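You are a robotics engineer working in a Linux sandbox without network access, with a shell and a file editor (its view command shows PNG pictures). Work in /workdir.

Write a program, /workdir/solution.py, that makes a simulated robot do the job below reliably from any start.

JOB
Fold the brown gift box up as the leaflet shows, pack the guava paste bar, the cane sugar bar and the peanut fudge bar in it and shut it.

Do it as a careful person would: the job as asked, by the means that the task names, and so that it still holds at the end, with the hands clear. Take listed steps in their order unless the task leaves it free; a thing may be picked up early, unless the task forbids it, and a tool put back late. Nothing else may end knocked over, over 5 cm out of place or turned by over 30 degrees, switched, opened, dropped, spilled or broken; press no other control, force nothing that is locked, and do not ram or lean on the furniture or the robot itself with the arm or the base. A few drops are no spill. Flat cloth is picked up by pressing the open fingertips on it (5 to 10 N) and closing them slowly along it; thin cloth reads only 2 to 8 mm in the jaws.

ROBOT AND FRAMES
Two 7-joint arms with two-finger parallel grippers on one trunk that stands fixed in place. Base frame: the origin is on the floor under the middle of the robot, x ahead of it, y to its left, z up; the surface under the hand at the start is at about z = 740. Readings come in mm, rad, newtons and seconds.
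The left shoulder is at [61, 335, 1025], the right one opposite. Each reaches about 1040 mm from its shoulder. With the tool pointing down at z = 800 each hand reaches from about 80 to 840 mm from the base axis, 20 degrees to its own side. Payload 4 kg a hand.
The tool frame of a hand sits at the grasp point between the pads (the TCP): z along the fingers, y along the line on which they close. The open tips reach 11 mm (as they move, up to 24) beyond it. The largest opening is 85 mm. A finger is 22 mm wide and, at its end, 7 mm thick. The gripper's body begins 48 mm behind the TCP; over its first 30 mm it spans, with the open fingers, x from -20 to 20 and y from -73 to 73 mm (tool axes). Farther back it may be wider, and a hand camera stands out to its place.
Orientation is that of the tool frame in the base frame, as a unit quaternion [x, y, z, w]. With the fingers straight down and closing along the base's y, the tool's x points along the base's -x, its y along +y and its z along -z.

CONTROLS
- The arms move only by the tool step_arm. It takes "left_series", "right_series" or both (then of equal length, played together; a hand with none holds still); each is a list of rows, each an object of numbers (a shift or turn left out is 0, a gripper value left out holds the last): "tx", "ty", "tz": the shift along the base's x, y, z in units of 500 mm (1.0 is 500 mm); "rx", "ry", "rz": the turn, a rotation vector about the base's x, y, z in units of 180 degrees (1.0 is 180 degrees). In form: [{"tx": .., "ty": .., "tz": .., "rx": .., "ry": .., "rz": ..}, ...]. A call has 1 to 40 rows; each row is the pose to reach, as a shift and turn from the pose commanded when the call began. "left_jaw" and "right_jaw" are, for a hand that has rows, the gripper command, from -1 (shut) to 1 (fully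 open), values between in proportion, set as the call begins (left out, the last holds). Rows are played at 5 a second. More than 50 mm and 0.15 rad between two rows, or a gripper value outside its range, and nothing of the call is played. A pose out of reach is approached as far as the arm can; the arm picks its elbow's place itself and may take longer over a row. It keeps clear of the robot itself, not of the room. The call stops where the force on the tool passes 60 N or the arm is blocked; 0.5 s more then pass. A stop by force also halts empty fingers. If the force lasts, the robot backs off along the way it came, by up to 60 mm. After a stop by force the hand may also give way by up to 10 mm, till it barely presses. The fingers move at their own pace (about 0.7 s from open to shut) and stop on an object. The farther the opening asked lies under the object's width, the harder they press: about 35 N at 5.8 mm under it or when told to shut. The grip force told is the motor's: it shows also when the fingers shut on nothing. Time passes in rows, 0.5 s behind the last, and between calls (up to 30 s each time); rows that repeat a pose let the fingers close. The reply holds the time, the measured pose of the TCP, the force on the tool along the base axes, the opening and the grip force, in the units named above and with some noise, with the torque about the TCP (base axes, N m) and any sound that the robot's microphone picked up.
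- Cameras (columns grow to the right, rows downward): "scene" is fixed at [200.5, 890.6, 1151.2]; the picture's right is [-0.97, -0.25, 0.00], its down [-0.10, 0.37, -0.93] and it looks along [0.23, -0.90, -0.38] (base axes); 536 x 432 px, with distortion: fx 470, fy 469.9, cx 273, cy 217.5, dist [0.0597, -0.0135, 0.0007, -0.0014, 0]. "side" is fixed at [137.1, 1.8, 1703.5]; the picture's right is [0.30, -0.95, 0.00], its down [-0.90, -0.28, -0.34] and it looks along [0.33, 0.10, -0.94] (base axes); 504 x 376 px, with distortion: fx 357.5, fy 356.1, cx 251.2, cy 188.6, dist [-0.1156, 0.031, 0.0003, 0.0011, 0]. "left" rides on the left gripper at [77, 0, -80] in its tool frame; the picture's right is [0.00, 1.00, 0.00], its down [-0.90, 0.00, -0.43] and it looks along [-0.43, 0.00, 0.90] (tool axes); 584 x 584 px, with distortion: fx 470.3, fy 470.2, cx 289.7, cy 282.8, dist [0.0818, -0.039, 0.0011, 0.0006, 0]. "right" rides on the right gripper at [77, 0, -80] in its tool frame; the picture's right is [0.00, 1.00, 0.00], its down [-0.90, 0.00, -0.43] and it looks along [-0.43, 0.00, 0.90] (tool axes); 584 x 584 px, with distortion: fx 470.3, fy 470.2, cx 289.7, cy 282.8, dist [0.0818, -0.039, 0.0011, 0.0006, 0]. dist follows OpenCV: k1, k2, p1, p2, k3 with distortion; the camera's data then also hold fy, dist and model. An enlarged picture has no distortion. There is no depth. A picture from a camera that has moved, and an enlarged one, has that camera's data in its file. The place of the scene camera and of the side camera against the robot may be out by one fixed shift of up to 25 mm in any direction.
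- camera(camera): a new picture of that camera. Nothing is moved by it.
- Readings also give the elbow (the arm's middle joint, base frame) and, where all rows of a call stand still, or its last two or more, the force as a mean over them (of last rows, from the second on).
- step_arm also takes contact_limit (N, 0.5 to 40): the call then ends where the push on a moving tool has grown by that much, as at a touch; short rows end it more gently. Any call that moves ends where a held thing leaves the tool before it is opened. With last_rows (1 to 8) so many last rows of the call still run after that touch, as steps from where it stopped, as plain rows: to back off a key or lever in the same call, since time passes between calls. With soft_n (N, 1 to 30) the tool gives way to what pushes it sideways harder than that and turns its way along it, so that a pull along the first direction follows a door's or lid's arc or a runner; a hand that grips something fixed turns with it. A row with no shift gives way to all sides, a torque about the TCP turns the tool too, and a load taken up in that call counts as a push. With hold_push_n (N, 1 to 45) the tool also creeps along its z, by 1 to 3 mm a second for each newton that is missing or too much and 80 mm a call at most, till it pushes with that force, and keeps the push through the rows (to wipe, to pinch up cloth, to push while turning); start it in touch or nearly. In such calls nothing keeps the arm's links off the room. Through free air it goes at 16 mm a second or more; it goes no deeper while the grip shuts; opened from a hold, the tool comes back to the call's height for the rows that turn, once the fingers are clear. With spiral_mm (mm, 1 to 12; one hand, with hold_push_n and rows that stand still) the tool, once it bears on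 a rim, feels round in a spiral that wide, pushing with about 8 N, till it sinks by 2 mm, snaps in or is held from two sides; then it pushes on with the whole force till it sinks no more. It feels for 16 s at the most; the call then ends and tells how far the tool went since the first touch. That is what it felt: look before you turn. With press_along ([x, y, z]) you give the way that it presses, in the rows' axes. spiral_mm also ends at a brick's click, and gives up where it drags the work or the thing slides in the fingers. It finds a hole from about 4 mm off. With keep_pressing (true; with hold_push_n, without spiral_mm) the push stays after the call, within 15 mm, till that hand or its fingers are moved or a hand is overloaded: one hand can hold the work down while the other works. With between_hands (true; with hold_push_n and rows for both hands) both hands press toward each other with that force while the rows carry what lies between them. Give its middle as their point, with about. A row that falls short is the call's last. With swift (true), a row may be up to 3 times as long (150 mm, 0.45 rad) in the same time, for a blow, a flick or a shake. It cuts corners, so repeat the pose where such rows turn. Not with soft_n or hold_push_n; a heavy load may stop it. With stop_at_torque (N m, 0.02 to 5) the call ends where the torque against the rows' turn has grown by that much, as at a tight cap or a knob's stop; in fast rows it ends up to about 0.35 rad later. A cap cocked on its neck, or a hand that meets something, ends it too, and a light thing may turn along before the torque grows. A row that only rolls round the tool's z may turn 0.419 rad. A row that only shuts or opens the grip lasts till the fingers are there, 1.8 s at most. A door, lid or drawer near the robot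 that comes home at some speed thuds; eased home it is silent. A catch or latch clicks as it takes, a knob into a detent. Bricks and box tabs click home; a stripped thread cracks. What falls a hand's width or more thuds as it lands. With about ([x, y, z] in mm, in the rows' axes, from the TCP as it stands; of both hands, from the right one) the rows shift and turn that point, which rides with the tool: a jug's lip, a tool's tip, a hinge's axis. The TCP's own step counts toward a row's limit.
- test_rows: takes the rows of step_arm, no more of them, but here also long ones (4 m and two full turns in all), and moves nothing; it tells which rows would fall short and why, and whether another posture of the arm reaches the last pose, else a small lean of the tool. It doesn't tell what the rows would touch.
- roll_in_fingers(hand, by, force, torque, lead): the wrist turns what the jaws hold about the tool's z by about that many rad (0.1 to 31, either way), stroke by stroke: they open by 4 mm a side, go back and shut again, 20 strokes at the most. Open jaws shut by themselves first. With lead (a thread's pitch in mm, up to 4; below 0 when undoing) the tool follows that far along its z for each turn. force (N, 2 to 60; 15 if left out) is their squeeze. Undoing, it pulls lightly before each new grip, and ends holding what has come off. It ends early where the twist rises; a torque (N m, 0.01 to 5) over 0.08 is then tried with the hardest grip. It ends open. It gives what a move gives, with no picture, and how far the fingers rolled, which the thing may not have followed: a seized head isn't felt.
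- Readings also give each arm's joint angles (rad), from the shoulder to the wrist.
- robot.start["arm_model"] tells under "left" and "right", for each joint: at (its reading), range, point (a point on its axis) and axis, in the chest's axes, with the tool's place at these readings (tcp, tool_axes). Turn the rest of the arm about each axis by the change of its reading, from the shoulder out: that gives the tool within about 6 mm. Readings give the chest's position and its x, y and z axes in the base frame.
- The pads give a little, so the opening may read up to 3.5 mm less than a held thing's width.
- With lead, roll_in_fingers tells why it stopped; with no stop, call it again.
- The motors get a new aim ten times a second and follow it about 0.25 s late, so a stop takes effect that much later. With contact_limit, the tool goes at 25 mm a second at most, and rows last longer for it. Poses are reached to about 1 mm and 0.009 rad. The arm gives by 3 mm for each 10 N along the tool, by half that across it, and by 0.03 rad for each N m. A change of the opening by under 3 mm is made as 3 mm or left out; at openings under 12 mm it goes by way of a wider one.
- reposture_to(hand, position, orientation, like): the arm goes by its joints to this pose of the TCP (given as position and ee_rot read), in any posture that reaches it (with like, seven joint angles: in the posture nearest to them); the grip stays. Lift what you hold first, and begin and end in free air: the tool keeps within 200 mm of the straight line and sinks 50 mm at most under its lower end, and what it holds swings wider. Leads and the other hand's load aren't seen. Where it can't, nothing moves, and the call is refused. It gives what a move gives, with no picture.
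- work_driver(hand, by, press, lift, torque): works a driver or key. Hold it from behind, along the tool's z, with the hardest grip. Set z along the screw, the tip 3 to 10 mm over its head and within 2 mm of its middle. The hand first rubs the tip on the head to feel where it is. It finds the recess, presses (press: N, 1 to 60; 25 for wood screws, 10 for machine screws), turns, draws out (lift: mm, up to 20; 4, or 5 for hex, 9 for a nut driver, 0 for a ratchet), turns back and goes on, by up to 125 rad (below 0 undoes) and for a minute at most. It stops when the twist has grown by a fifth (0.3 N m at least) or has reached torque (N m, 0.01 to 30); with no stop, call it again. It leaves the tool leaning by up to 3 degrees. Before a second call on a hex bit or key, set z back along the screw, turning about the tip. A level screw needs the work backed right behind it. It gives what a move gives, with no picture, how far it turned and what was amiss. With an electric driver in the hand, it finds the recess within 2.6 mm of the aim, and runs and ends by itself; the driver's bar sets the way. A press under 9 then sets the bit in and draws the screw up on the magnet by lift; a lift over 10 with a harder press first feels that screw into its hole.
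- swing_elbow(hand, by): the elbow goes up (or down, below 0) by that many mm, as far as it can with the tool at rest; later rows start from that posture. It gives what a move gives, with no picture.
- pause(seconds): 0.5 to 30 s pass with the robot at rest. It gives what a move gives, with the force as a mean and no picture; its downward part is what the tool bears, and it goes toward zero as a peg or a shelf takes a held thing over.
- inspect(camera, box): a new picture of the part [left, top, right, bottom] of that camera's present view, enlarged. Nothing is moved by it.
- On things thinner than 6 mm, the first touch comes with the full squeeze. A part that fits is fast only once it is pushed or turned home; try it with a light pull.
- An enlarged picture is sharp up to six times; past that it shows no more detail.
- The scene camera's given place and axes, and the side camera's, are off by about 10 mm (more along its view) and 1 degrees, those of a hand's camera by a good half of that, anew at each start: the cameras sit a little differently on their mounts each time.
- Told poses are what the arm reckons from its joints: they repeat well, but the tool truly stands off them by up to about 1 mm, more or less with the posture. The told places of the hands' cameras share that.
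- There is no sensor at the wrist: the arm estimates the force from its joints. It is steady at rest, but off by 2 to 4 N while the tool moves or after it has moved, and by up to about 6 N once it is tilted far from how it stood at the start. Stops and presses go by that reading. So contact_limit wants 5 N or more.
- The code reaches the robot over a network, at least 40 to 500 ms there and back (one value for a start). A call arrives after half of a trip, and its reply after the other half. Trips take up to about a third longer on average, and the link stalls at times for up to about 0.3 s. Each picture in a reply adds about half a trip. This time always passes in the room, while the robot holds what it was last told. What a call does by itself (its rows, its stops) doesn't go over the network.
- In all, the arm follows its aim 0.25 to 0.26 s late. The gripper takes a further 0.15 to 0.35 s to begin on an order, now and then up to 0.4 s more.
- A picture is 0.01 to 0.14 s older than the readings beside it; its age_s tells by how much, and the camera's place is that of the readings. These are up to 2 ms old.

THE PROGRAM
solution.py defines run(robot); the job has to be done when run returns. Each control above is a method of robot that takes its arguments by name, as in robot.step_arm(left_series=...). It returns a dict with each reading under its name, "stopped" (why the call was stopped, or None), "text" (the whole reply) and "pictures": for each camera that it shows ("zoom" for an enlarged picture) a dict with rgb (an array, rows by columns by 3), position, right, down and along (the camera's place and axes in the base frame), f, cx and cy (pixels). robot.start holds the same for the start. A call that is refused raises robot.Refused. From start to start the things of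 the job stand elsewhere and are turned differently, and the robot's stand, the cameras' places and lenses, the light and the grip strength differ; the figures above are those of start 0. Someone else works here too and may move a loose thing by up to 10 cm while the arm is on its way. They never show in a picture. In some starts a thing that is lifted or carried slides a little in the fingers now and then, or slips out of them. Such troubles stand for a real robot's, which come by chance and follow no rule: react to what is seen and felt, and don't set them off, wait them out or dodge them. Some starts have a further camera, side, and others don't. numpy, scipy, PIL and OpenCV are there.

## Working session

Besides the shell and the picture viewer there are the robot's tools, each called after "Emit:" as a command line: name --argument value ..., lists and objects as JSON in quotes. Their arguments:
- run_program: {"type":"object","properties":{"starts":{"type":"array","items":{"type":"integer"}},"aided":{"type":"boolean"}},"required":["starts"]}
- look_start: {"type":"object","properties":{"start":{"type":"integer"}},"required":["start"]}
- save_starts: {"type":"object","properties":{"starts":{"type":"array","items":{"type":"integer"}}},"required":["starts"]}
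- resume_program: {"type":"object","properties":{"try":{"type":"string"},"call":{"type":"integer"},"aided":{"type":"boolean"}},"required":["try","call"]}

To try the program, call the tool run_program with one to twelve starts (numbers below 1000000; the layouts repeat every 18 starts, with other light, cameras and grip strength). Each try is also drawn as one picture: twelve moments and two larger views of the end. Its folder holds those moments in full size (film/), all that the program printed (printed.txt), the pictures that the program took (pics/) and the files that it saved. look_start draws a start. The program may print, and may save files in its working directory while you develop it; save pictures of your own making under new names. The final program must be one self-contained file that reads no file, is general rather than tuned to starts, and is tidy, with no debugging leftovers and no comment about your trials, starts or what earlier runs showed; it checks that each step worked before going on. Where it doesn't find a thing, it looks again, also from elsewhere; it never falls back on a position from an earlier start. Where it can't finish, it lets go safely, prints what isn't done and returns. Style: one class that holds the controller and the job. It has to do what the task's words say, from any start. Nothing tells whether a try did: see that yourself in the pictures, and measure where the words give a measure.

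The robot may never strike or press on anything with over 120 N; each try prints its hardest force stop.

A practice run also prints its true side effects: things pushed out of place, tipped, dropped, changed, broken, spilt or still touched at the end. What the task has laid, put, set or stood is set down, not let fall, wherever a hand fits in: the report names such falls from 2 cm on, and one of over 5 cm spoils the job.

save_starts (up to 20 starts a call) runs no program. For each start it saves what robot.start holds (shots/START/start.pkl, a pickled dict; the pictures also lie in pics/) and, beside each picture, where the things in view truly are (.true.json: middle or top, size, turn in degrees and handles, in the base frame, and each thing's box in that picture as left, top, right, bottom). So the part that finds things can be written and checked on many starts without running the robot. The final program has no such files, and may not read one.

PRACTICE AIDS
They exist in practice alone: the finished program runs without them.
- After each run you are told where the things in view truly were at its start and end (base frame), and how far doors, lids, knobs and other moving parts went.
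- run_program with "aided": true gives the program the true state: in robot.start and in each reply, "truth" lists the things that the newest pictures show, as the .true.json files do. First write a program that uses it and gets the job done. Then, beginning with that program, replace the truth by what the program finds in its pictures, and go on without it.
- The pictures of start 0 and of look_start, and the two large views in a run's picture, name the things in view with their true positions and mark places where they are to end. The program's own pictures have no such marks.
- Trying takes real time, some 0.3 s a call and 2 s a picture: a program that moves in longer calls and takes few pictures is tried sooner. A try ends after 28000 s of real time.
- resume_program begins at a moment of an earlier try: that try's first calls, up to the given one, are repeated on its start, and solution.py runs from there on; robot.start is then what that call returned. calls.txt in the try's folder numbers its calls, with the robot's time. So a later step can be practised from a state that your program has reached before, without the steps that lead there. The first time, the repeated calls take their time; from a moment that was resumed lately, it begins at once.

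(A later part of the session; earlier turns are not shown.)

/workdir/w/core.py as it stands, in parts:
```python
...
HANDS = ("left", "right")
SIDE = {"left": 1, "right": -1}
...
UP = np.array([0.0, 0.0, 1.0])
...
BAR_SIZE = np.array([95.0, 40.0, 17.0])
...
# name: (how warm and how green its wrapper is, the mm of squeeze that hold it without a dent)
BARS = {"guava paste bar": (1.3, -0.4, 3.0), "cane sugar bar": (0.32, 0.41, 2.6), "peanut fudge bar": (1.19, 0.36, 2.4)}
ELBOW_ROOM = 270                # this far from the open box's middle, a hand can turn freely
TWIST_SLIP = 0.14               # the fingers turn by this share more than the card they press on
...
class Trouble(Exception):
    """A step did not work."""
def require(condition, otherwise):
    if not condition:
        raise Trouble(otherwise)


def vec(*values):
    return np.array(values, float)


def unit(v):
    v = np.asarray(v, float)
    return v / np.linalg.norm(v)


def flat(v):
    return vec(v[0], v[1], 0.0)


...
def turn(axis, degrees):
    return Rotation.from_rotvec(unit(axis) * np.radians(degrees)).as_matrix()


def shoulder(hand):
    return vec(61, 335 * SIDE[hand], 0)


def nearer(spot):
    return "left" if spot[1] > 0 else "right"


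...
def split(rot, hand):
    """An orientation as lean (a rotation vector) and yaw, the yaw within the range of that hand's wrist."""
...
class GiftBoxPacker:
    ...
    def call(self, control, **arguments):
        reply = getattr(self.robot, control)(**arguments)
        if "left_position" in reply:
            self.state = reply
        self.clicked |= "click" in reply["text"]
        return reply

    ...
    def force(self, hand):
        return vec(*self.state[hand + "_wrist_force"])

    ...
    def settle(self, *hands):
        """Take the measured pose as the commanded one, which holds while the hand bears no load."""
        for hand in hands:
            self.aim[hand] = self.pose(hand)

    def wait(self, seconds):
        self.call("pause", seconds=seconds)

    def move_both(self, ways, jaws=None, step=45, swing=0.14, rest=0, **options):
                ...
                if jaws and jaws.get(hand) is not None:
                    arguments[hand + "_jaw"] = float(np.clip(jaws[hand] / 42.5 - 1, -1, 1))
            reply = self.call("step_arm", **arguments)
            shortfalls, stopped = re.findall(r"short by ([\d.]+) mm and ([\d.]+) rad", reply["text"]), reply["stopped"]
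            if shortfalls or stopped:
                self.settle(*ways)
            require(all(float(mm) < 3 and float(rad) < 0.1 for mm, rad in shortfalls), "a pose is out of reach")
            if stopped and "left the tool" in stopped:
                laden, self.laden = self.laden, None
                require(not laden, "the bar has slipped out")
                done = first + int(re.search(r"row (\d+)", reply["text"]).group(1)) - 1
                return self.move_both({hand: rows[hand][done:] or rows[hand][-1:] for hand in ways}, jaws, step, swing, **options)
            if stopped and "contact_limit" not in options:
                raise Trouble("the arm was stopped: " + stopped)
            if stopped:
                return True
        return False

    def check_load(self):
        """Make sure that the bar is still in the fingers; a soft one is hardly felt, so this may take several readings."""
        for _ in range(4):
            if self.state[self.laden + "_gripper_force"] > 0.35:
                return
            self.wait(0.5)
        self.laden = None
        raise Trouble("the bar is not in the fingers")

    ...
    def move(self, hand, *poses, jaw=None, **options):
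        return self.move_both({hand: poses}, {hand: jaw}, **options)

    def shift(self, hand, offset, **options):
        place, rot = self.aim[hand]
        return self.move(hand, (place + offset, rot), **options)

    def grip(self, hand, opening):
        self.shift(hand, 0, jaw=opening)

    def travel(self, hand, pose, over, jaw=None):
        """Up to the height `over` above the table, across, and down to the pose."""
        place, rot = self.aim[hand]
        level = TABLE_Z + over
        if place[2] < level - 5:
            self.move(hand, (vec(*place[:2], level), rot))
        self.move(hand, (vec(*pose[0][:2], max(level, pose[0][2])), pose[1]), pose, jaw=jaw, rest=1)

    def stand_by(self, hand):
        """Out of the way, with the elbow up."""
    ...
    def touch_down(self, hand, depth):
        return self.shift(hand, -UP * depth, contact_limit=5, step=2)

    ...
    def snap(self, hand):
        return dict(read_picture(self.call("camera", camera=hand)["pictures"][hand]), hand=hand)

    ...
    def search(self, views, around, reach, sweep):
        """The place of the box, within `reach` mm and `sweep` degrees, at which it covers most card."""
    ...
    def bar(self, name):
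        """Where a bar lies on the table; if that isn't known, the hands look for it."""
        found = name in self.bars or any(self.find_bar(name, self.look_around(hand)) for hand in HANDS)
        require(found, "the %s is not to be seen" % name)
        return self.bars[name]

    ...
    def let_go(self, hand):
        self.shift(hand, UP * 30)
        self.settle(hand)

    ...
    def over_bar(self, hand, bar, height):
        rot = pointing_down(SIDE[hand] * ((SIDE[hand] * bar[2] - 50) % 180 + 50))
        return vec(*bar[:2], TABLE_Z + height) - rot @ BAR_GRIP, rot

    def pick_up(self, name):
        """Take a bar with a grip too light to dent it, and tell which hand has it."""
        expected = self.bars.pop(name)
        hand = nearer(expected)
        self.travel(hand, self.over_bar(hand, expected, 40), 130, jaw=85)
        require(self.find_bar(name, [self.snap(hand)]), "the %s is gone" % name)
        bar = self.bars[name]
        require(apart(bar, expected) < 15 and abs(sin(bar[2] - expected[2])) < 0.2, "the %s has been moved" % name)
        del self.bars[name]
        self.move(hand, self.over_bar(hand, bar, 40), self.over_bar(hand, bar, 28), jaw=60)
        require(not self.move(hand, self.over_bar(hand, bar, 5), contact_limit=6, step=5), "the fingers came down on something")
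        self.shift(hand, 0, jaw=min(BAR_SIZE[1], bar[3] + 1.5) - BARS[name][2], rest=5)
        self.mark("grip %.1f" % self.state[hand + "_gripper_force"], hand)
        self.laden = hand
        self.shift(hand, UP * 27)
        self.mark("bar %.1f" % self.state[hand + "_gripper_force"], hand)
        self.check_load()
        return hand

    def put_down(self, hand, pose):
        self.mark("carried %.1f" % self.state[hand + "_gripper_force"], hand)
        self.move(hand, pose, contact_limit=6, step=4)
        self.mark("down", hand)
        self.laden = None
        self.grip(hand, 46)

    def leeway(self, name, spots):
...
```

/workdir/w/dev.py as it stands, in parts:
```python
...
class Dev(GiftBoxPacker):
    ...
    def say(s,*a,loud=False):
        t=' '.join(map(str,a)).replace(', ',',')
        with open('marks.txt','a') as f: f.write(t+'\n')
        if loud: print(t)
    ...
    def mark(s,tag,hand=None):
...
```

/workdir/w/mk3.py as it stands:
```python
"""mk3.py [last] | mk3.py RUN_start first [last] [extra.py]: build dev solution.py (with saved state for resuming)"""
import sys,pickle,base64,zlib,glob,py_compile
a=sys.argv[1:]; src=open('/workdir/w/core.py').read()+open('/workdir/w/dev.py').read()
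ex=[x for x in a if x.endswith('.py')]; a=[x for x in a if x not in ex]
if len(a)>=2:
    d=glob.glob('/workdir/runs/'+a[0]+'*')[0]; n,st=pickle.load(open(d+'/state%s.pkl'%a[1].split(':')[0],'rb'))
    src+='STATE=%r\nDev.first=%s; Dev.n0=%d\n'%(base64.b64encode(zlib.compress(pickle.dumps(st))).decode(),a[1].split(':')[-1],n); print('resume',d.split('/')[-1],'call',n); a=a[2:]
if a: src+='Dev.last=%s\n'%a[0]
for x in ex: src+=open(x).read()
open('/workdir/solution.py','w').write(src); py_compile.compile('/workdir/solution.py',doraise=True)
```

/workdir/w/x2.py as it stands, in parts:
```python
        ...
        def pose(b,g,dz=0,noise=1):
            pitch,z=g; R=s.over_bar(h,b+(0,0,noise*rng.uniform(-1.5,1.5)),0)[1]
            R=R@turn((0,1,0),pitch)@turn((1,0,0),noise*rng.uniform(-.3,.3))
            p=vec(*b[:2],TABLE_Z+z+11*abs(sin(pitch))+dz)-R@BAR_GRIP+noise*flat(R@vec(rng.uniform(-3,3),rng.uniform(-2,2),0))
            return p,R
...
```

Emit:
resume_program --try "059_start936" --call 387 --aided true

```text
start 936: the program ran to its end; ended at 2182 s after 467 calls; force stops 0; side effects: sweets guava broken; picture: runs/062_start936/film.png
truly, at the start (base frame, mm): brown gift box middle [356.0, 31.0, 741.0], turned -54.0 degrees; guava paste bar middle [346.0, 398.0, 748.0], turned -49.0 degrees; brown gift box inside top [359.0, 33.0, 742.0], turned -54.0 degrees; cane sugar bar middle [454.0, 420.0, 748.0], turned 59.0 degrees; peanut fudge bar middle [509.0, -203.0, 748.0], turned 141.0 degrees; brown gift box right wall top middle [448.0, -97.0, 741.0], turned to 0.0 degrees (shut 90.0, open 0.0); brown gift box right outer wall middle [428.0, -69.0, 741.0], turned to -0.0 degrees (shut 90.0, open 0.0); brown gift box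 right inner wall middle [467.0, -125.0, 741.0], turned to 0.0 degrees (shut 90.0, open 0.0); brown gift box right back ear middle [492.0, -11.0, 741.0], turned to 0.0 degrees (shut 90.0, open 0.0); brown gift box left lid wing middle [437.0, 220.0, 741.0], turned to 0.0 degrees (shut 90.0, open 0.0); brown gift box right front ear middle [352.0, -112.0, 741.0], turned to -0.0 degrees (shut 90.0, open 0.0); brown gift box tuck flap middle [567.0, 181.0, 741.0], turned to -0.0 degrees (shut 90.0, open 0.0); brown gift box back wall middle [428.0, 82.0, 741.0], turned to -0.0 degrees (shut 90.0, open 0.0); brown gift box right lid wing middle [561.0, 46.0, 741.0], turned to 0.0 degrees (shut 90.0, open 0.0); brown gift box front wall middle [285.0, -20.0, 741.0], turned to 0.0 degrees (shut 90.0, open 0.0); brown gift box lid middle [498.0, 132.0, 741.0], turned to -0.0 degrees (shut 90.0, open 0.0)
truly, at the end (base frame, mm): brown gift box middle [431.0, 1.0, 741.0], turned -90.0 degrees; guava paste bar middle [345.0, 397.0, 748.0], turned -49.0 degrees; brown gift box inside top [435.0, 1.0, 742.0], turned -90.0 degrees; cane sugar bar middle [536.0, 474.0, 748.0], turned 57.0 degrees; peanut fudge bar middle [576.0, -276.0, 748.0], turned 140.0 degrees; brown gift box left lid wing middle [488.0, 107.0, 861.0], turned to 0.0 degrees (shut 90.0, open 0.0); brown gift box right lid wing middle [488.0, -106.0, 861.0], turned to -0.1 degrees (shut 90.0, open 0.0); brown gift box left wall top middle [431.0, 89.0, 805.0], turned to 88.5 degrees (shut 90.0, open 0.0); brown gift box right wall top middle [430.0, -88.0, 805.0], turned to 88.4 degrees (shut 90.0, open 0.0); brown gift box left outer wall middle [431.0, 92.0, 773.0], turned to 89.6 degrees (shut 90.0,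 open 0.0); brown gift box right outer wall middle [430.0, -90.0, 773.0], turned to 89.6 degrees (shut 90.0, open 0.0); brown gift box tuck flap middle [490.0, 1.0, 944.0], turned to -2.4 degrees (shut 90.0, open 0.0); brown gift box left inner wall middle [431.0, 87.0, 774.0], turned to 90.9 degrees (shut 90.0, open 0.0); brown gift box right inner wall middle [430.0, -85.0, 774.0], turned to 90.9 degrees (shut 90.0, open 0.0); brown gift box left back ear middle [462.0, 89.0, 772.0], turned to 89.5 degrees (shut 90.0, open 0.0); brown gift box left front ear middle [399.0, 89.0, 771.0], turned to 89.5 degrees (shut 90.0, open 0.0)
truly, parts that move: brown gift box right wall top turns from 90 (shut) to 0 (open) degrees: 0 at the start, 0 to 88.4 on the way, 88.4 at the end; brown gift box right outer wall turns from 90 (shut) to 0 (open) degrees: -0 at the start, -0 to 89.6 on the way, 89.6 at the end; brown gift box right inner wall turns from 90 (shut) to 0 (open) degrees: 0 at the start, 0 to 90.9 on the way, 90.9 at the end; brown gift box right back ear turns from 90 (shut) to 0 (open) degrees: 0 at the start, 0 to 0 on the way, 0 at the end; brown gift box left lid wing turns from 90 (shut) to 0 (open) degrees: 0 at the start, 0 to 0 on the way, 0 at the end; brown gift box right front ear turns from 90 (shut) to 0 (open) degrees: -0 at the start, -0 to -0 on the way, -0 at the end; brown gift box tuck flap turns from 90 (shut) to 0 (open) degrees: -0 at the start, -2.4 to -0 on the way, -2.4 at the end; brown gift box back wall turns from 90 (shut) to 0 (open) degrees: -0 at the start, -0 to 89.3 on the way, 89.3 at the end
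```

```bash
cd /workdir && cat runs/062_start936/marks.txt
```

```text
air 38.50:38.4/0.0 38.25:38.4/0.0 38.00:38.4/0.1 37.75:38.4/0.1 37.50:37.2/0.0 37.25:37.2/0.1 37.00:37.2/0.1 36.75:37.2/0.0 36.50:36.5/0.0
cane sugar bar
39.50 40.1/1.6 40.1/0.0 40.1/0.1 >40.1/0.0
39.20 40.1/1.7 40.1/1.6 40.1/1.8 >40.1/2.0
38.90 40.1/2.4 40.1/2.3 40.1/2.1 >40.1/1.8
38.60 40.1/2.3 40.1/2.4 40.1/2.1 >40.1/2.3
38.30 40.1/2.4 40.1/2.0 40.1/2.0 >40.1/1.9
38.00 40.1/3.9 40.1/4.2 40.1/4.0 >40.1/3.9
37.70 40.1/3.7 40.1/4.0 40.1/4.5 >40.1/3.9
37.40 40.1/4.6 40.1/3.5 40.1/4.1 >40.1/4.0
37.10 40.1/7.0 40.1/6.6 40.1/6.0 >40.1/6.2
36.80 40.1/6.0 40.1/6.7 40.1/6.5 >40.1/6.2
36.50 40.1/6.5 40.1/6.3 40.1/6.7 >40.1/6.3
36.20 40.1/6.5 40.1/6.2 40.1/6.2 >40.1/6.4
35.90 40.1/20.5 40.1/21.3 40.1/21.0 >40.1/21.1
35.60 40.1/21.5 40.1/20.9 40.1/20.9 >40.1/21.5
35.30 40.1/20.9 40.1/21.3 40.1/20.6 >40.1/21.6
35.00 40.1/21.0 40.1/21.1 40.1/21.4 >40.1/20.8
peanut fudge bar
39.40 39.6/0.3 40.1/0.8 40.1/0.0 40.1/0.0 >40.1/0.0
39.15 39.6/0.9 40.1/1.0 39.6/1.3 40.1/1.1 >40.1/1.2
38.90 39.6/0.8 40.1/0.9 39.6/0.8 40.1/1.1 >40.1/0.7
38.65 41.3/1.5! 41.5/0.1! 39.1/2.1 41.5/0.3! >39.6/1.2
38.40 39.1/1.6 39.1/2.2 39.1/2.0 39.1/2.1 >39.1/2.0
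38.15 39.1/2.1 39.1/2.1 39.1/2.3 39.1/2.3 >39.1/1.7
37.90 39.1/2.2! 40.1/0.3! 39.1/3.1 39.1/2.1 >39.1/1.5
37.65 38.9/2.7 38.9/4.4 38.9/3.5 38.9/4.1 >38.9/4.5
37.40 38.4/5.0 38.9/2.8 38.9/4.2 38.4/4.6 >38.4/4.6
37.15 38.4/4.4 38.9/4.5 38.9/5.0 38.9/4.7 >38.9/4.4
36.90 38.4/4.6 38.4/5.9 38.4/5.4 38.4/4.3 >38.4/4.6
36.65 38.4/5.3 38.4/6.1 38.9/5.1 38.4/5.9 >38.4/5.8
36.40 38.4/5.5 38.4/5.7 38.4/5.3 38.4/5.1 >38.4/5.8
36.15 38.4/7.2 38.4/5.5 38.4/5.8 37.9/6.8 >37.9/7.3
35.90 37.9/7.5 37.9/7.4 37.9/7.0 37.9/7.2 >37.9/7.2
35.65 37.9/8.6 37.9/8.3 37.9/8.8 37.9/7.5 >37.9/7.0
guava paste bar
38.60 38.9/0.7 38.9/0.1! 38.9/1.3 39.1/0.4 >39.1/1.2
38.30 38.4/1.1 38.9/1.1 38.9/0.0! 38.4/0.9 >38.4/0.4
38.00 37.2/1.0 38.4/0.2! 38.9/0.8 37.2/1.0 >37.2/1.4
37.70 37.2/1.1 37.2/0.7 37.2/1.1 37.2/0.8 >37.2/1.1
37.40 37.7/1.1 36.7/1.3 37.2/1.1 37.7/1.0 >37.7/1.0
37.10 37.2/1.3 36.5/1.6 37.7/1.5! 36.7/1.4 >36.7/1.4
36.80 37.2/1.0 36.0/1.7 36.7/1.3 37.2/1.2 >37.2/1.2
36.50 36.7/1.5 36.0/1.7 36.0/1.7 36.5/1.9 >36.5/1.0
36.20 36.0/1.6 36.5/1.4 36.0/1.3 36.5/0.7 >36.7/1.2
35.90 36.5/0.7 36.5/0.9! 36.7/1.1! 36.0/1.3 >36.0/1.0
35.60 35.5/1.1 36.0/0.5 35.3/1.2 35.5/1.0 >35.5/1.0
35.30 35.3/1.5 35.5/1.6 35.3/1.0 35.5/1.2 >35.5/1.0
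35.00 35.3/1.2 34.3/1.6 34.8/2.2 35.3/1.0 >35.3/1.8
34.70 35.3/1.2 34.3/2.0 35.3/1.4 37.9/1.8! >34.3/1.4
34.40 35.3/1.2 34.8/1.7 35.5/1.4! 34.8/1.6 >34.8/0.8
34.10 34.3/1.2 34.3/1.2 35.3/1.1! 34.3/1.5 >34.3/1.4
33.80 34.1/0.9 33.6/2.1 34.1/1.3 34.3/1.2! >34.3/1.3
33.50 34.1/1.4 34.1/1.7 33.1/1.2 34.1/1.4 >34.1/1.2
33.20 33.6/1.8 42.7/0.0! 32.9/2.1 33.6/0.8 >33.6/1.1
```

```bash
cd /workdir && cat > /tmp/a.py <<'EOF'
import json,glob,numpy as np,collections
for run in('062','061','054'):
    d=glob.glob('/workdir/runs/%s*'%run)[0]; log=[json.loads(l) for l in open(d+'/log.jsonl')]
    D=collections.defaultdict(list)
    for a,e in zip(log,log[1:]):
        if e['name']!='step_arm': continue
        h='left' if 'left_series' in e['k'] else 'right'; j=e['k'].get(h+'_jaw')
        if j is None: continue
        n=len(e['k'][h+'_series']); c=(j+1)*42.5
        if n in(1,3,6) and (c<40 or n==1): D[(n,c<40,(e['r']['stopped'] or '')[11:16])].append(e['r']['time']-a['r']['time'])
    for k,v in sorted(D.items()): print(run,k,len(v),np.percentile(v,[0,10,50,90,100]).round(1))
d=glob.glob('/workdir/runs/062*')[0]; log=[json.loads(l) for l in open(d+'/log.jsonl')]
e=[e for e in log if e['r'].get('stopped')][0]; print(e['r']['stopped'],e['extra']); print([k for k in e['r']])
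EOF
python3 /tmp/a.py
```

```text
Traceback (most recent call last):
  File "/tmp/a.py", line 10, in <module>
    if n in(1,3,6) and (c<40 or n==1): D[(n,c<40,(e['r']['stopped'] or '')[11:16])].append(e['r']['time']-a['r']['time'])
                                                                                                          ~~~~~~^^^^^^^^
KeyError: 'time'
```

```bash
cd /workdir && sed -i "s/if e\['name'\]!='step_arm': continue/if e['name']!='step_arm' or 'time' not in a['r']: continue/" /tmp/a.py && python3 /tmp/a.py
```

```text
062 (1, False, '') 200 [1.2 1.4 1.4 1.6 1.9]
062 (6, True, '') 181 [2.2 2.4 2.5 6.8 6.9]
062 (6, True, 'row 5') 3 [2.  2.  2.1 2.2 2.2]
062 (6, True, 'row 6') 13 [2.1 2.1 2.3 2.5 3.3]
061 (1, False, '') 350 [1.3 1.4 1.5 1.7 2. ]
061 (6, True, '') 352 [2.3 2.4 2.6 2.8 3.3]
061 (6, True, 'row 6') 10 [2.3 2.3 2.6 3.  3.3]
054 (3, True, '') 267 [1.2 1.2 1.4 1.7 2. ]
054 (3, True, 'row 3') 2 [1.7 1.7 1.9 2.  2. ]
stopped in row 6 (right hand): the held thing left the tool; the commanded pose is now the measured one ['stopped in row 6 (right hand): the held thing left the tool; the commanded pose is now the measured one']
['stopped', 'time', 'left_position', 'left_ee_rot', 'left_wrist_force', 'left_mean force', 'left_moment', 'left_opening', 'left_gripper_force', 'left_joint angles', 'left_elbow', 'right_position', 'right_ee_rot', 'right_wrist_force', 'right_mean force', 'right_moment', 'right_opening', 'right_gripper_force', 'right_joint angles', 'right_elbow', "right joints allow a turn about the tool's z of", 'chest position', 'chest axes', 'stopped in row 6 (right hand)', 'truth']
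```

```bash
cd /workdir
cat > w/x3.py <<'EOF'

def xwork(s):
    s.settle(*HANDS)
    def rd(h): r=s.state; return '%.1f/%.1f%s'%(r[h+'_opening'],r[h+'_gripper_force'],'!'*bool(r['stopped']))
    def g(h,jaw,rest=0,zs=None):
        k={h+'_series':[{'tz':z/500} for z in zs or [0]*(1+rest)]}
        if jaw: k[h+'_jaw']=jaw/42.5-1
        s.call('step_arm',**k); return rd(h)
    def go(N):
        h=nearer(s.bars[N]); s.travel(h,s.over_bar(h,s.bars[N],40),130,jaw=60); s.snap(h)
        b=vec(*s.T[N]['centre'][:2],s.T[N]['yaw']); s.move(h,s.over_bar(h,b,28),s.over_bar(h,b,5),jaw=60,rest=1); s.say(N); return h,b
    def pressed(h,b,c):
        s.settle(h); s.move(h,s.over_bar(h,b,3),jaw=47,rest=2); s.touch_down(h,12); z=s.pose(h)[0][2]-740; f=s.force(h)[2]
        a=g(h,c,4); f2=s.force(h)[2]; e=g(h,None,zs=[1,2,3,4,5,6,8,12,12,12]); s.settle(h); g(h,None,zs=[-3,-6.5]); g(h,47)
        return '%s>%s'%(a,e)
    def leave(h): g(h,60); s.settle(h); s.move(h,(s.aim[h][0]+UP*60,s.aim[h][1]),jaw=85); s.stand_by(h)
    h,b=go('peanut fudge bar')
    s.call('camera',camera=h); g(h,35.9,5); s.call('camera',camera=h); s.say(rd(h))
    for c in(38.65,37.15):
        for k in range(7):
            g(h,52); out=[g(h,c,zs=[.3*(-1)**k])]
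            for i in range(3): s.wait(.5); out.append(rd(h))
            s.say(c,*out)
    for c in(38.65,38.3,37.9,37.6,37.2): s.say('P',c,*[pressed(h,b,c) for k in range(4)])
    leave(h); h,b=go('guava paste bar')
    for c in(37.5,37.1,36.7,36.3,35.9,35.5,35): s.say('P',c,*[pressed(h,b,c) for k in range(4)])
    s.settle(h); s.move(h,s.over_bar(h,b,5),jaw=52,rest=2)
    s.call('camera',camera=h); g(h,34,5); s.call('camera',camera=h); s.say(rd(h))
    for k in range(10):
        g(h,52); out=[g(h,35,zs=[.3*(-1)**k])]
        for i in range(3): s.wait(.5); out.append(rd(h))
        s.say(35,*out)
    leave(h)
Dev.work=xwork; Dev.report=lambda s:None
EOF
python3 w/mk3.py 059_start936 11 w/x3.py
```

```text
resume 059_start936 call 387
```

Emit:
resume_program --try "059_start936" --call 387 --aided true

```text
start 936: the program ran to its end; ended at 1861 s after 429 calls; force stops 0; side effects: none; picture: runs/063_start936/film.png
truly, at the start (base frame, mm): brown gift box middle [356.0, 31.0, 741.0], turned -54.0 degrees; guava paste bar middle [346.0, 398.0, 748.0], turned -49.0 degrees; brown gift box inside top [359.0, 33.0, 742.0], turned -54.0 degrees; cane sugar bar middle [454.0, 420.0, 748.0], turned 59.0 degrees; peanut fudge bar middle [509.0, -203.0, 748.0], turned 141.0 degrees; brown gift box right wall top middle [448.0, -97.0, 741.0], turned to 0.0 degrees (shut 90.0, open 0.0); brown gift box right outer wall middle [428.0, -69.0, 741.0], turned to -0.0 degrees (shut 90.0, open 0.0); brown gift box right inner wall middle [467.0, -125.0, 741.0], turned to 0.0 degrees (shut 90.0, open 0.0); brown gift box right back ear middle [492.0, -11.0, 741.0], turned to 0.0 degrees (shut 90.0, open 0.0); brown gift box left lid wing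 middle [437.0, 220.0, 741.0], turned to 0.0 degrees (shut 90.0, open 0.0); brown gift box right front ear middle [352.0, -112.0, 741.0], turned to -0.0 degrees (shut 90.0, open 0.0); brown gift box tuck flap middle [567.0, 181.0, 741.0], turned to -0.0 degrees (shut 90.0, open 0.0); brown gift box back wall middle [428.0, 82.0, 741.0], turned to -0.0 degrees (shut 90.0, open 0.0); brown gift box right lid wing middle [561.0, 46.0, 741.0], turned to 0.0 degrees (shut 90.0, open 0.0); brown gift box front wall middle [285.0, -20.0, 741.0], turned to 0.0 degrees (shut 90.0, open 0.0); brown gift box lid middle [498.0, 132.0, 741.0], turned to -0.0 degrees (shut 90.0, open 0.0)
truly, at the end (base frame, mm): brown gift box middle [431.0, 1.0, 741.0], turned -90.0 degrees; guava paste bar middle [343.0, 402.0, 748.0], turned -49.0 degrees; brown gift box inside top [435.0, 1.0, 742.0], turned -90.0 degrees; cane sugar bar middle [536.0, 474.0, 748.0], turned 57.0 degrees; peanut fudge bar middle [574.0, -274.0, 748.0], turned 140.0 degrees; brown gift box left lid wing middle [488.0, 107.0, 861.0], turned to 0.0 degrees (shut 90.0, open 0.0); brown gift box right lid wing middle [488.0, -106.0, 861.0], turned to -0.1 degrees (shut 90.0, open 0.0); brown gift box left wall top middle [431.0, 89.0, 805.0], turned to 88.5 degrees (shut 90.0, open 0.0); brown gift box right wall top middle [430.0, -88.0, 805.0], turned to 88.4 degrees (shut 90.0, open 0.0); brown gift box left outer wall middle [431.0, 92.0, 773.0], turned to 89.6 degrees (shut 90.0, open 0.0); brown gift box right outer wall middle [430.0, -90.0, 773.0], turned to 89.6 degrees (shut 90.0, open 0.0); brown gift box tuck flap middle [490.0, 1.0, 944.0], turned to -2.4 degrees (shut 90.0, open 0.0); brown gift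 box left inner wall middle [431.0, 87.0, 774.0], turned to 90.9 degrees (shut 90.0, open 0.0); brown gift box left back ear middle [462.0, 89.0, 772.0], turned to 89.5 degrees (shut 90.0, open 0.0); brown gift box left front ear middle [399.0, 89.0, 771.0], turned to 89.5 degrees (shut 90.0, open 0.0); brown gift box right inner wall middle [430.0, -85.0, 774.0], turned to 90.9 degrees (shut 90.0, open 0.0)
truly, parts that move: brown gift box right wall top turns from 90 (shut) to 0 (open) degrees: 0 at the start, 0 to 88.4 on the way, 88.4 at the end; brown gift box right outer wall turns from 90 (shut) to 0 (open) degrees: -0 at the start, -0 to 89.6 on the way, 89.6 at the end; brown gift box right inner wall turns from 90 (shut) to 0 (open) degrees: 0 at the start, 0 to 90.9 on the way, 90.9 at the end; brown gift box right back ear turns from 90 (shut) to 0 (open) degrees: 0 at the start, 0 to 89.5 on the way, 89.5 at the end; brown gift box left lid wing turns from 90 (shut) to 0 (open) degrees: 0 at the start, 0 to 0 on the way, 0 at the end; brown gift box right front ear turns from 90 (shut) to 0 (open) degrees: -0 at the start, -0 to 89.5 on the way, 89.5 at the end; brown gift box tuck flap turns from 90 (shut) to 0 (open) degrees: -0 at the start, -2.4 to -0 on the way, -2.4 at the end; brown gift box back wall turns from 90 (shut) to 0 (open) degrees: -0 at the start, -0 to 89.3 on the way, 89.3 at the end
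```

```bash
cd /workdir && cat runs/063_start936/marks.txt; ls runs/063_start936/pics | grep png
```

```text
peanut fudge bar
37.9/7.6
38.65 40.3/0.6! 39.6/1.5 39.6/1.4 39.6/1.2
38.65 39.1/1.8 39.1/1.7 39.1/1.9 39.1/2.4
38.65 39.1/0.8! 39.1/1.8 39.1/1.8 39.1/1.9
38.65 39.1/1.7 39.1/1.6 39.1/1.2 39.1/2.3
38.65 41.5/0.1! 39.6/1.4 39.6/1.7 39.6/1.9
38.65 39.1/1.6 39.1/1.5 39.1/2.2 39.1/1.4
38.65 41.3/1.4! 39.1/2.2 39.1/1.4 39.1/1.8
37.15 38.9/4.8 38.9/4.6 38.9/4.2 38.9/4.4
37.15 38.4/4.7 38.4/4.7 38.4/4.3 38.4/4.1
37.15 38.9/4.7 38.9/5.0 38.9/4.7 38.9/4.4
37.15 38.9/5.1 38.9/5.1 38.9/4.8 38.9/4.4
37.15 38.9/4.5 38.9/4.5 38.9/5.1 38.9/4.5
37.15 38.9/4.1 38.9/4.5 38.9/4.5 38.9/4.9
37.15 38.9/4.4 38.9/4.2 38.9/4.1 38.9/3.8
P 38.65 39.6/1.9>39.1/1.1 39.6/1.7>39.1/1.8 39.6/1.5>39.1/0.8 39.1/1.7>39.1/1.9
P 38.3 39.1/2.5>39.1/2.0 39.1/2.3>39.1/1.9 39.1/2.6>39.1/1.8 39.1/1.0>39.1/1.4
P 37.9 42.0/2.4>37.2/18.1! 39.1/2.6>39.1/2.4 39.1/2.4>39.1/1.8 39.1/2.7>39.1/2.5
P 37.6 38.9/4.5>38.9/4.4 39.1/3.3>38.9/2.7 38.9/4.3>38.9/3.6 39.1/2.7>39.1/2.9
P 37.2 38.9/3.4>38.9/3.5 38.9/4.8>38.9/4.4 38.9/4.4>38.9/4.3 38.9/4.5>38.9/4.1
guava paste bar
P 37.5 36.5/0.3>36.5/1.9! 37.9/1.7>37.7/0.5 37.9/2.3>37.2/0.8 38.4/2.4>37.7/0.5
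P 37.1 37.7/2.6>37.2/1.3 37.7/2.3>37.2/1.9 37.9/1.9>37.7/0.1 37.9/1.3!>37.7/1.2
P 36.7 37.9/2.5>37.2/1.1 36.7/2.3>36.5/1.5 36.5/2.0>36.5/1.4 36.7/1.7!>36.7/0.9
P 36.3 36.0/2.4>35.5/1.9 36.7/2.3>36.0/1.5 37.2/2.6>36.7/0.8 37.2/0.8!>37.2/0.9
P 35.9 36.0/2.3>35.3/1.6 36.0/2.9>35.3/1.5 36.7/0.2!>36.7/0.9 36.0/2.4>35.5/1.1
P 35.5 36.7/2.6>36.0/1.2 36.0/2.2>35.3/1.4 36.5/1.9>36.0/0.8 36.0/1.7>35.3/1.6
P 35 35.3/2.2>34.8/1.7 35.3/2.3>34.8/1.4 36.0/2.7>35.3/1.5 35.5/2.6>35.3/0.9
34.8/1.6
35 35.5/1.4 35.5/0.9 35.3/1.6 35.3/1.3
35 35.3/1.0 35.3/1.6 35.3/0.9 35.3/1.4
35 35.5/1.6 35.5/1.1 35.5/1.2 35.5/0.7
35 36.0/1.6! 35.5/1.0 35.5/1.4 35.5/1.6
35 34.3/1.7 34.3/2.0 34.3/1.8 34.3/1.5
35 34.3/9.7 35.5/0.9 35.3/0.6 35.3/0.9
35 34.8/1.5 34.3/1.4 34.3/2.1 34.3/1.2
35 34.8/1.9 34.8/1.6 34.8/1.0 34.8/1.3
35 34.8/1.6 34.8/1.1 34.8/1.8 34.8/1.4
35 35.3/2.0 35.3/1.1 35.3/1.0 35.3/0.7
437_right.png
439_right.png
441_right.png
642_left.png
816_left.png
818_left.png
```

```bash
cd /workdir/runs/063_start936/pics && python3 -c "
import cv2,numpy as np
a=[cv2.imread(f)[150:480,120:460] for f in ('439_right.png','441_right.png','816_left.png','818_left.png')]
cv2.imwrite('/tmp/m.png',np.hstack(a))"
```

```text
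(no output)
```

View /tmp/m.png

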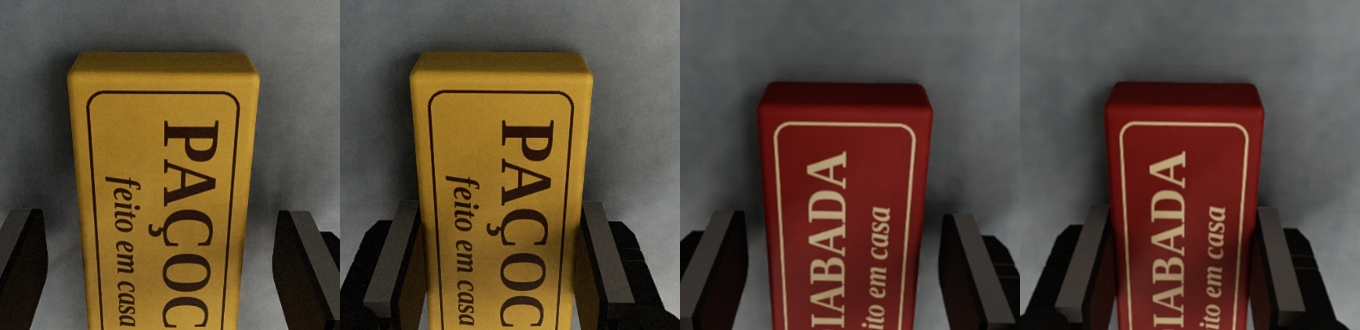

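```bash
cd /workdir && cp w/core.py w/core_v8.py
python3 - <<'EOF'
p='/workdir/w/core.py'; s=open(p).read()
s=s.replace('''(1.3, -0.4, 3.0), "cane sugar bar": (0.32, 0.41, 2.6), "peanut fudge bar": (1.19, 0.36, 2.4)}''','''(1.3, -0.4, 3.6), "cane sugar bar": (0.32, 0.41, 2.6), "peanut fudge bar": (1.19, 0.36, 2.7)}''')
s=s.replace('''                laden, self.laden = self.laden, None
                require(not laden, "the bar has slipped out")
''','''                if self.laden:
                    self.check_load()
''')
s=s.replace('''        self.move(hand, self.over_bar(hand, bar, 40), self.over_bar(hand, bar, 28), jaw=60)
        require(not self.move(hand, self.over_bar(hand, bar, 5), contact_limit=6, step=5), "the fingers came down on something")
        self.shift(hand, 0, jaw=min(BAR_SIZE[1], bar[3] + 1.5) - BARS[name][2], rest=5)
        self.mark("grip %.1f" % self.state[hand + "_gripper_force"], hand)
        self.laden = hand
        self.shift(hand, UP * 27)
        self.mark("bar %.1f" % self.state[hand + "_gripper_force"], hand)
        self.check_load()
        return hand
''','''        self.move(hand, self.over_bar(hand, bar, 40), self.over_bar(hand, bar, 28), jaw=60)
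        opening = min(BAR_SIZE[1], bar[3] + 1.5) - BARS[name][2]
        for _ in range(3):
            require(not self.move(hand, self.over_bar(hand, bar, 5), contact_limit=6, step=5), "the fingers came down on something")
            self.shift(hand, 0, jaw=opening, rest=10)
            self.move(hand, self.over_bar(hand, bar, 10), step=2, rest=4)
            force = self.grip_force(hand)
            self.mark("grip c%.1f o%.1f %.1f" % (opening, self.opening(hand), force), hand)
            if force > 1.3:
                self.laden = hand
                self.move(hand, self.over_bar(hand, bar, 32), step=12)
                return hand
            opening -= 2 * (1.9 - force)
            self.move(hand, self.over_bar(hand, bar, 5))
            self.grip(hand, 60)
        raise Trouble("the %s is not in the fingers" % name)
''')
s=s.replace('''    def check_load(self):''','''    def grip_force(self, hand):
        readings = [self.call("pause", seconds=0.5)[hand + "_gripper_force"] for _ in range(7)]
        return np.mean(sorted(readings)[1:-1])

    def check_load(self):''')
open(p,'w').write(s)
EOF
cat > w/x3.py <<'EOF'

def xwork(s):
    s.settle(*HANDS); N='guava paste bar'; W0=[]
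    for i in range(COUNT):
        try:
            if N not in s.bars: s.bars[N]=vec(*s.T[N]['centre'][:2],s.T[N]['yaw'],40)
            n0=s.n; h=s.pick_up(N); p,R=s.aim[h]; y=R[:,1]*np.sign(R[1,1]); x=np.cross(UP,y)*0
            s.mark('up',h)
            s.move(h,(p+vec(0,-80,0),R),(p+vec(-40,-120,0),turn(UP,50)@R),(p+vec(0,0,0),R),step=30)
            s.mark('round %.1f'%s.grip_force(h),h)
            s.move(h,(p+y*70,R),(p+y*70+UP*60,R),(p-y*50+UP*60,R),(p+UP*26,turn(R[:,0],15)@R),(p-UP*10,turn(R[:,0],15)@R),step=STEP)
            s.mark('over %.1f'%s.grip_force(h),h)
            s.move(h,(p-UP*15,R)); s.put_down(h,(p-UP*28.5,R)); s.let_go(h)
        except Trouble as t:
            s.say('TROUBLE',t); s.laden=None; s.settle('left'); s.grip('left',70); s.let_go('left'); s.snap('left')
Dev.work=xwork; Dev.report=lambda s:None
COUNT=24; STEP=30
EOF
python3 w/mk3.py 059_start936 11 w/x3.py
cat > w/t19.py <<'EOF'
import sys,re,glob
d=glob.glob('/workdir/runs/%s*'%sys.argv[1])[0]; o=''
for l in open(d+'/marks.txt'):
    if ' bar ' in l and l.startswith('['): o+='\nw'+re.search(r',([\d.]+)\] ',l).group(1)
    elif 'TROUBLE' in l: o+=' '+l.strip()[:40]
    elif l.startswith('['):
        tag=re.match(r'\[\d+\] ([^\[]*)',l).group(1).strip(); m=re.search(r'held\[(-?\d+),(-?\d+),(-?\d+)\] t(\d+)',l)
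        if tag.split()[0] in('carried',): continue
        o+=' |'+tag+(' z%s t%s'%(m.group(3),m.group(4)) if m and tag!='down' else '')+'!'*l.count('STOP')
print(o)
EOF
```

```text
resume 059_start936 call 387
```

Emit:
resume_program --try "059_start936" --call 387 --aided true

```text
start 936: the program ran to its end; ended at 2763 s after 1058 calls; force stops 0; side effects: sweets guava broken; picture: runs/064_start936/film.png
truly, at the start (base frame, mm): brown gift box middle [356.0, 31.0, 741.0], turned -54.0 degrees; guava paste bar middle [346.0, 398.0, 748.0], turned -49.0 degrees; brown gift box inside top [359.0, 33.0, 742.0], turned -54.0 degrees; cane sugar bar middle [454.0, 420.0, 748.0], turned 59.0 degrees; peanut fudge bar middle [509.0, -203.0, 748.0], turned 141.0 degrees; brown gift box right wall top middle [448.0, -97.0, 741.0], turned to 0.0 degrees (shut 90.0, open 0.0); brown gift box right outer wall middle [428.0, -69.0, 741.0], turned to -0.0 degrees (shut 90.0, open 0.0); brown gift box right inner wall middle [467.0, -125.0, 741.0], turned to 0.0 degrees (shut 90.0, open 0.0); brown gift box right back ear middle [492.0, -11.0, 741.0], turned to 0.0 degrees (shut 90.0, open 0.0); brown gift box left lid wing middle [437.0, 220.0, 741.0], turned to 0.0 degrees (shut 90.0, open 0.0); brown gift box right front ear middle [352.0, -112.0, 741.0], turned to -0.0 degrees (shut 90.0, open 0.0); brown gift box tuck flap middle [567.0, 181.0, 741.0], turned to -0.0 degrees (shut 90.0, open 0.0); brown gift box back wall middle [428.0, 82.0, 741.0], turned to -0.0 degrees (shut 90.0, open 0.0); brown gift box right lid wing middle [561.0, 46.0, 741.0], turned to 0.0 degrees (shut 90.0, open 0.0); brown gift box front wall middle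 [285.0, -20.0, 741.0], turned to 0.0 degrees (shut 90.0, open 0.0); brown gift box lid middle [498.0, 132.0, 741.0], turned to -0.0 degrees (shut 90.0, open 0.0)
truly, at the end (base frame, mm): brown gift box middle [431.0, 1.0, 741.0], turned -90.0 degrees; guava paste bar middle [314.0, 277.0, 748.0], turned 1.0 degrees; brown gift box inside top [435.0, 1.0, 742.0], turned -90.0 degrees; cane sugar bar middle [536.0, 474.0, 748.0], turned 57.0 degrees; peanut fudge bar middle [575.0, -275.0, 748.0], turned 140.0 degrees; brown gift box left front ear middle [399.0, 89.0, 771.0], turned to 89.5 degrees (shut 90.0, open 0.0); brown gift box left outer wall middle [431.0, 92.0, 773.0], turned to 89.6 degrees (shut 90.0, open 0.0); brown gift box left wall top middle [431.0, 89.0, 805.0], turned to 88.5 degrees (shut 90.0, open 0.0); brown gift box left inner wall middle [431.0, 87.0, 774.0], turned to 90.9 degrees (shut 90.0, open 0.0); brown gift box left back ear middle [462.0, 89.0, 772.0], turned to 89.5 degrees (shut 90.0, open 0.0); brown gift box left lid wing middle [488.0, 107.0, 861.0], turned to 0.0 degrees (shut 90.0, open 0.0); brown gift box front wall middle [375.0, 1.0, 773.0], turned to 90.1 degrees (shut 90.0, open 0.0); brown gift box back wall middle [487.0, 1.0, 773.0], turned to 89.3 degrees (shut 90.0, open 0.0); brown gift box lid middle [488.0, 1.0, 860.0], turned to -0.0 degrees (shut 90.0, open 0.0); brown gift box tuck flap middle [490.0, 1.0, 944.0], turned to -2.4 degrees (shut 90.0, open 0.0); brown gift box right lid wing middle [488.0, -106.0, 861.0], turned to -0.1 degrees (shut 90.0, open 0.0)
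truly, parts that move: brown gift box right wall top turns from 90 (shut) to 0 (open) degrees: 0 at the start, 0 to 88.4 on the way, 88.4 at the end; brown gift box right outer wall turns from 90 (shut) to 0 (open) degrees: -0 at the start, -0 to 89.6 on the way, 89.6 at the end; brown gift box right inner wall turns from 90 (shut) to 0 (open) degrees: 0 at the start, 0 to 90.9 on the way, 90.9 at the end; brown gift box right back ear turns from 90 (shut) to 0 (open) degrees: 0 at the start, 0 to 0 on the way, 0 at the end; brown gift box left lid wing turns from 90 (shut) to 0 (open) degrees: 0 at the start, 0 to 0 on the way, 0 at the end; brown gift box right front ear turns from 90 (shut) to 0 (open) degrees: -0 at the start, -0 to -0 on the way, -0 at the end; brown gift box tuck flap turns from 90 (shut) to 0 (open) degrees: -0 at the start, -2.4 to -0 on the way, -2.4 at the end; brown gift box back wall turns from 90 (shut) to 0 (open) degrees: -0 at the start, -0 to 89.3 on the way, 89.3 at the end
```

```bash
cd /workdir && python3 w/t19.py 064
```

```text
w39.1 |grip c36.4 o36.7 1.1 |grip c34.8 o35.3 0.9!! |grip c32.8 o31.9 1.8! |up z19 t0 |round 1.9 z19 t0 |over 2.2 z19 t15 |down
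w35.3 |grip c33.2 o33.6 0.9 |grip c31.2 o31.2 1.8! |up z20 t0 |round 2.1 z20 t0 |over 2.1 z19 t15 |down
w34.2 |grip c32.1 o32.9 0.9! |grip c30.1 o31.2 2.2 |up z19 t0 |round 2.0 z19 t0 |over 2.3 z19 t15 |down
w34.3 |grip c32.2 o32.9 1.1 |grip c30.7 o31.7 1.9 |up z19 t0 |round 1.9 z18 t0 |over 1.9 z18 t15 |down
w34.3 |grip c32.2 o32.9 0.7! |grip c29.8 o30.5 1.7! |up z19 t0 |round 1.7 z19 t0 |over 1.8 z18 t15 |down
w33.2 |grip c31.1 o31.2 1.3 |grip c29.9 o30.5 1.4! |up z18 t0 |round 1.6 z18 t0 |over 1.6 z19 t15 |down
w32.7 |grip c30.6 o30.7 1.2 |grip c29.2 o30.0 1.7 |up z19 t0 |round 1.8 z18 t0 |over 2.1 z19 t15 |down
w32.7 |grip c30.6 o31.7 0.8!! |grip c28.4 o28.8 3.1 |up z19 t0 |round 2.9 z20 t0 |over 3.0 z19 t15 |down
w32.8 |grip c30.7 o30.7 1.5 |up z18 t0 |round 1.5 z19 t0 |over 1.4 z19 t15 |down
w32.7 |grip c30.6 o30.7 1.0 |grip c28.8 o29.3 2.0! |up z19 t0 |round 2.1 z19 t0 |over 2.0 z19 t15 |down
w32.0 |grip c29.9 o30.0 1.3 |grip c28.7 o29.5 1.7! TROUBLE the bar is not in the fingers
w32.0 |grip c29.9 o30.5 0.9 |grip c27.9 o27.1 4.2 |up z19 t0 |round 0.1 z46 t0 TROUBLE the bar is not in the fingers
w32.0 |grip c29.9 o29.5 1.5! |up z19 t0 |round 1.6 z19 t0 |over 1.2 z19 t15 |down
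w32.0 |grip c29.9 o30.0 1.4 |up z18 t0 |round 0.1 z45 t0 TROUBLE the bar is not in the fingers
w32.0 |grip c29.9 o30.5 1.2 |grip c28.4 o28.8 2.4 |up z19 t0 |round 2.5 z19 t0 |over 2.7 z18 t15 |down
w31.9 |grip c29.8 o30.7 0.9! |grip c27.9 o28.8 2.3 |up z20 t0 |round 2.1 z19 t0 |over 2.4 z24 t15 |down
w31.9 |grip c29.8 o30.0 1.1!! |grip c28.1 o29.3 2.0 |up z18 t0 |round 2.0 z18 t0 |over 2.1 z19 t15 |down
w31.9 |grip c29.8 o30.0 1.5 |up z19 t0 |round 1.6 z19 t0 |over 1.4 z19 t15 |down
w32.0 |grip c29.9 o30.0 1.4 |up z19 t0 TROUBLE the bar is not in the fingers
w32.0 |grip c29.9 o30.0 1.3 |grip c28.6 o29.3 2.0! |up z19 t0 |round 1.8 z19 t0 |over 1.8 z19 t15 |down
w31.9 |grip c29.8 o30.7 0.7! |grip c27.5 o28.1 2.3! |up z20 t0 |round 2.1 z19 t0 |over 2.3 z20 t15 |down
w31.0 |grip c28.9 o28.8 1.4! |up z19 t0 |round 1.3 z19 t0 |over 1.3 z19 t15 |down
w31.1 |grip c29.0 o29.5 1.0 |grip c27.1 o28.1 1.9!! |up z19 t0 |round 1.8 z19 t0 |over 1.9 z18 t15 |down
w30.4 |grip c28.3 o28.8 1.0 |grip c26.5 o26.9 2.3! |up z19 t0 |round 2.5 z18 t0 |over 2.6 z20 t15 |down
```

```bash
cd /workdir
python3 - <<'EOF'
p='/workdir/w/core.py'; s=open(p).read()
s=s.replace('(1.3, -0.4, 3.6), "cane','(1.3, -0.4, 2.7), "cane')
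s=s.replace('''self.over_bar(hand, bar, 5), contact_limit=6''','''self.over_bar(hand, bar, 3), contact_limit=6''')
s=s.replace('''self.over_bar(hand, bar, 10), step=2, rest=4)''','''self.over_bar(hand, bar, 8), step=2, rest=4)''')
s=s.replace('''            if force > 1.3:
''','''            if force > LEAST_GRIP:
''')
s=s.replace('''            opening -= 2 * (1.9 - force)
            self.move(hand, self.over_bar(hand, bar, 5))
''','''            opening -= 2 * (1.3 - force)
            self.move(hand, self.over_bar(hand, bar, 3))
''')
s=s.replace('''ELBOW_ROOM = 270 ''','''LEAST_GRIP = 0.8                # the squeeze in N that carries a bar
ELBOW_ROOM = 270 ''')
open(p,'w').write(s)
EOF
cat > w/x3.py <<'EOF'

def xwork(s):
    global LEAST_GRIP
    LEAST_GRIP=-1; s.settle(*HANDS)
    for N,sq in PLAN:
        BARS[N]=(*BARS[N][:2],sq)
        try:
            if N not in s.bars: s.bars[N]=vec(*s.T[N]['centre'][:2],s.T[N]['yaw'],40)
            h=nearer(s.bars[N]); h=s.pick_up(N); p,R=s.aim[h]; y=R[:,1]*np.sign(R[1,1]); out=unit(flat(shoulder(h)-p))
            s.snap(h); s.mark('up',h); s.laden=None; s.show=h
            s.move(h,(p+out*40,R),(p+out*90,turn(UP,60*np.sign(180-SIDE[h]*np.degrees(split(R,h)[3]))*SIDE[h])@R),step=30,rest=2); s.snap(h)
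            s.move(h,(p,R),step=30)
            f=s.grip_force(h); s.laden=h; s.mark('round %.1f'%f,h); s.laden=None
            s.move(h,(p+UP*40,R),(p+y*70+UP*40,R),(p-y*50+UP*40,R),(p+UP*26,turn(R[:,0],15)@R),(p-UP*10,turn(R[:,0],15)@R),step=30)
            f=s.grip_force(h); s.laden=h; s.mark('over %.1f'%f,h); s.laden=None
            s.move(h,(p-UP*15,R)); s.put_down(h,(p-UP*29.5,R)); s.let_go(h)
        except Trouble as t:
            s.say('TROUBLE',t); s.laden=None; s.settle(h); s.grip(h,70); s.let_go(h); s.snap(h)
        if sq==2.61 or sq==2.71: s.stand_by(h)
Dev.work=xwork; Dev.report=lambda s:None
G='guava paste bar'
PLAN=[(G,q) for q in (2.7,2.7,2.4,2.4,2.1,2.1,1.8,1.8,1.5,1.5,1.2,1.2,2.7,2.7,2.7,2.7,2.7,2.7,2.7,2.71)]+[('cane sugar bar',q) for q in(2.6,2.61)]+[('peanut fudge bar',q) for q in(2.7,2.7,2.71)]
EOF
python3 w/mk3.py 059_start941 11 w/x3.py
```

```text
resume 059_start941 call 415
```

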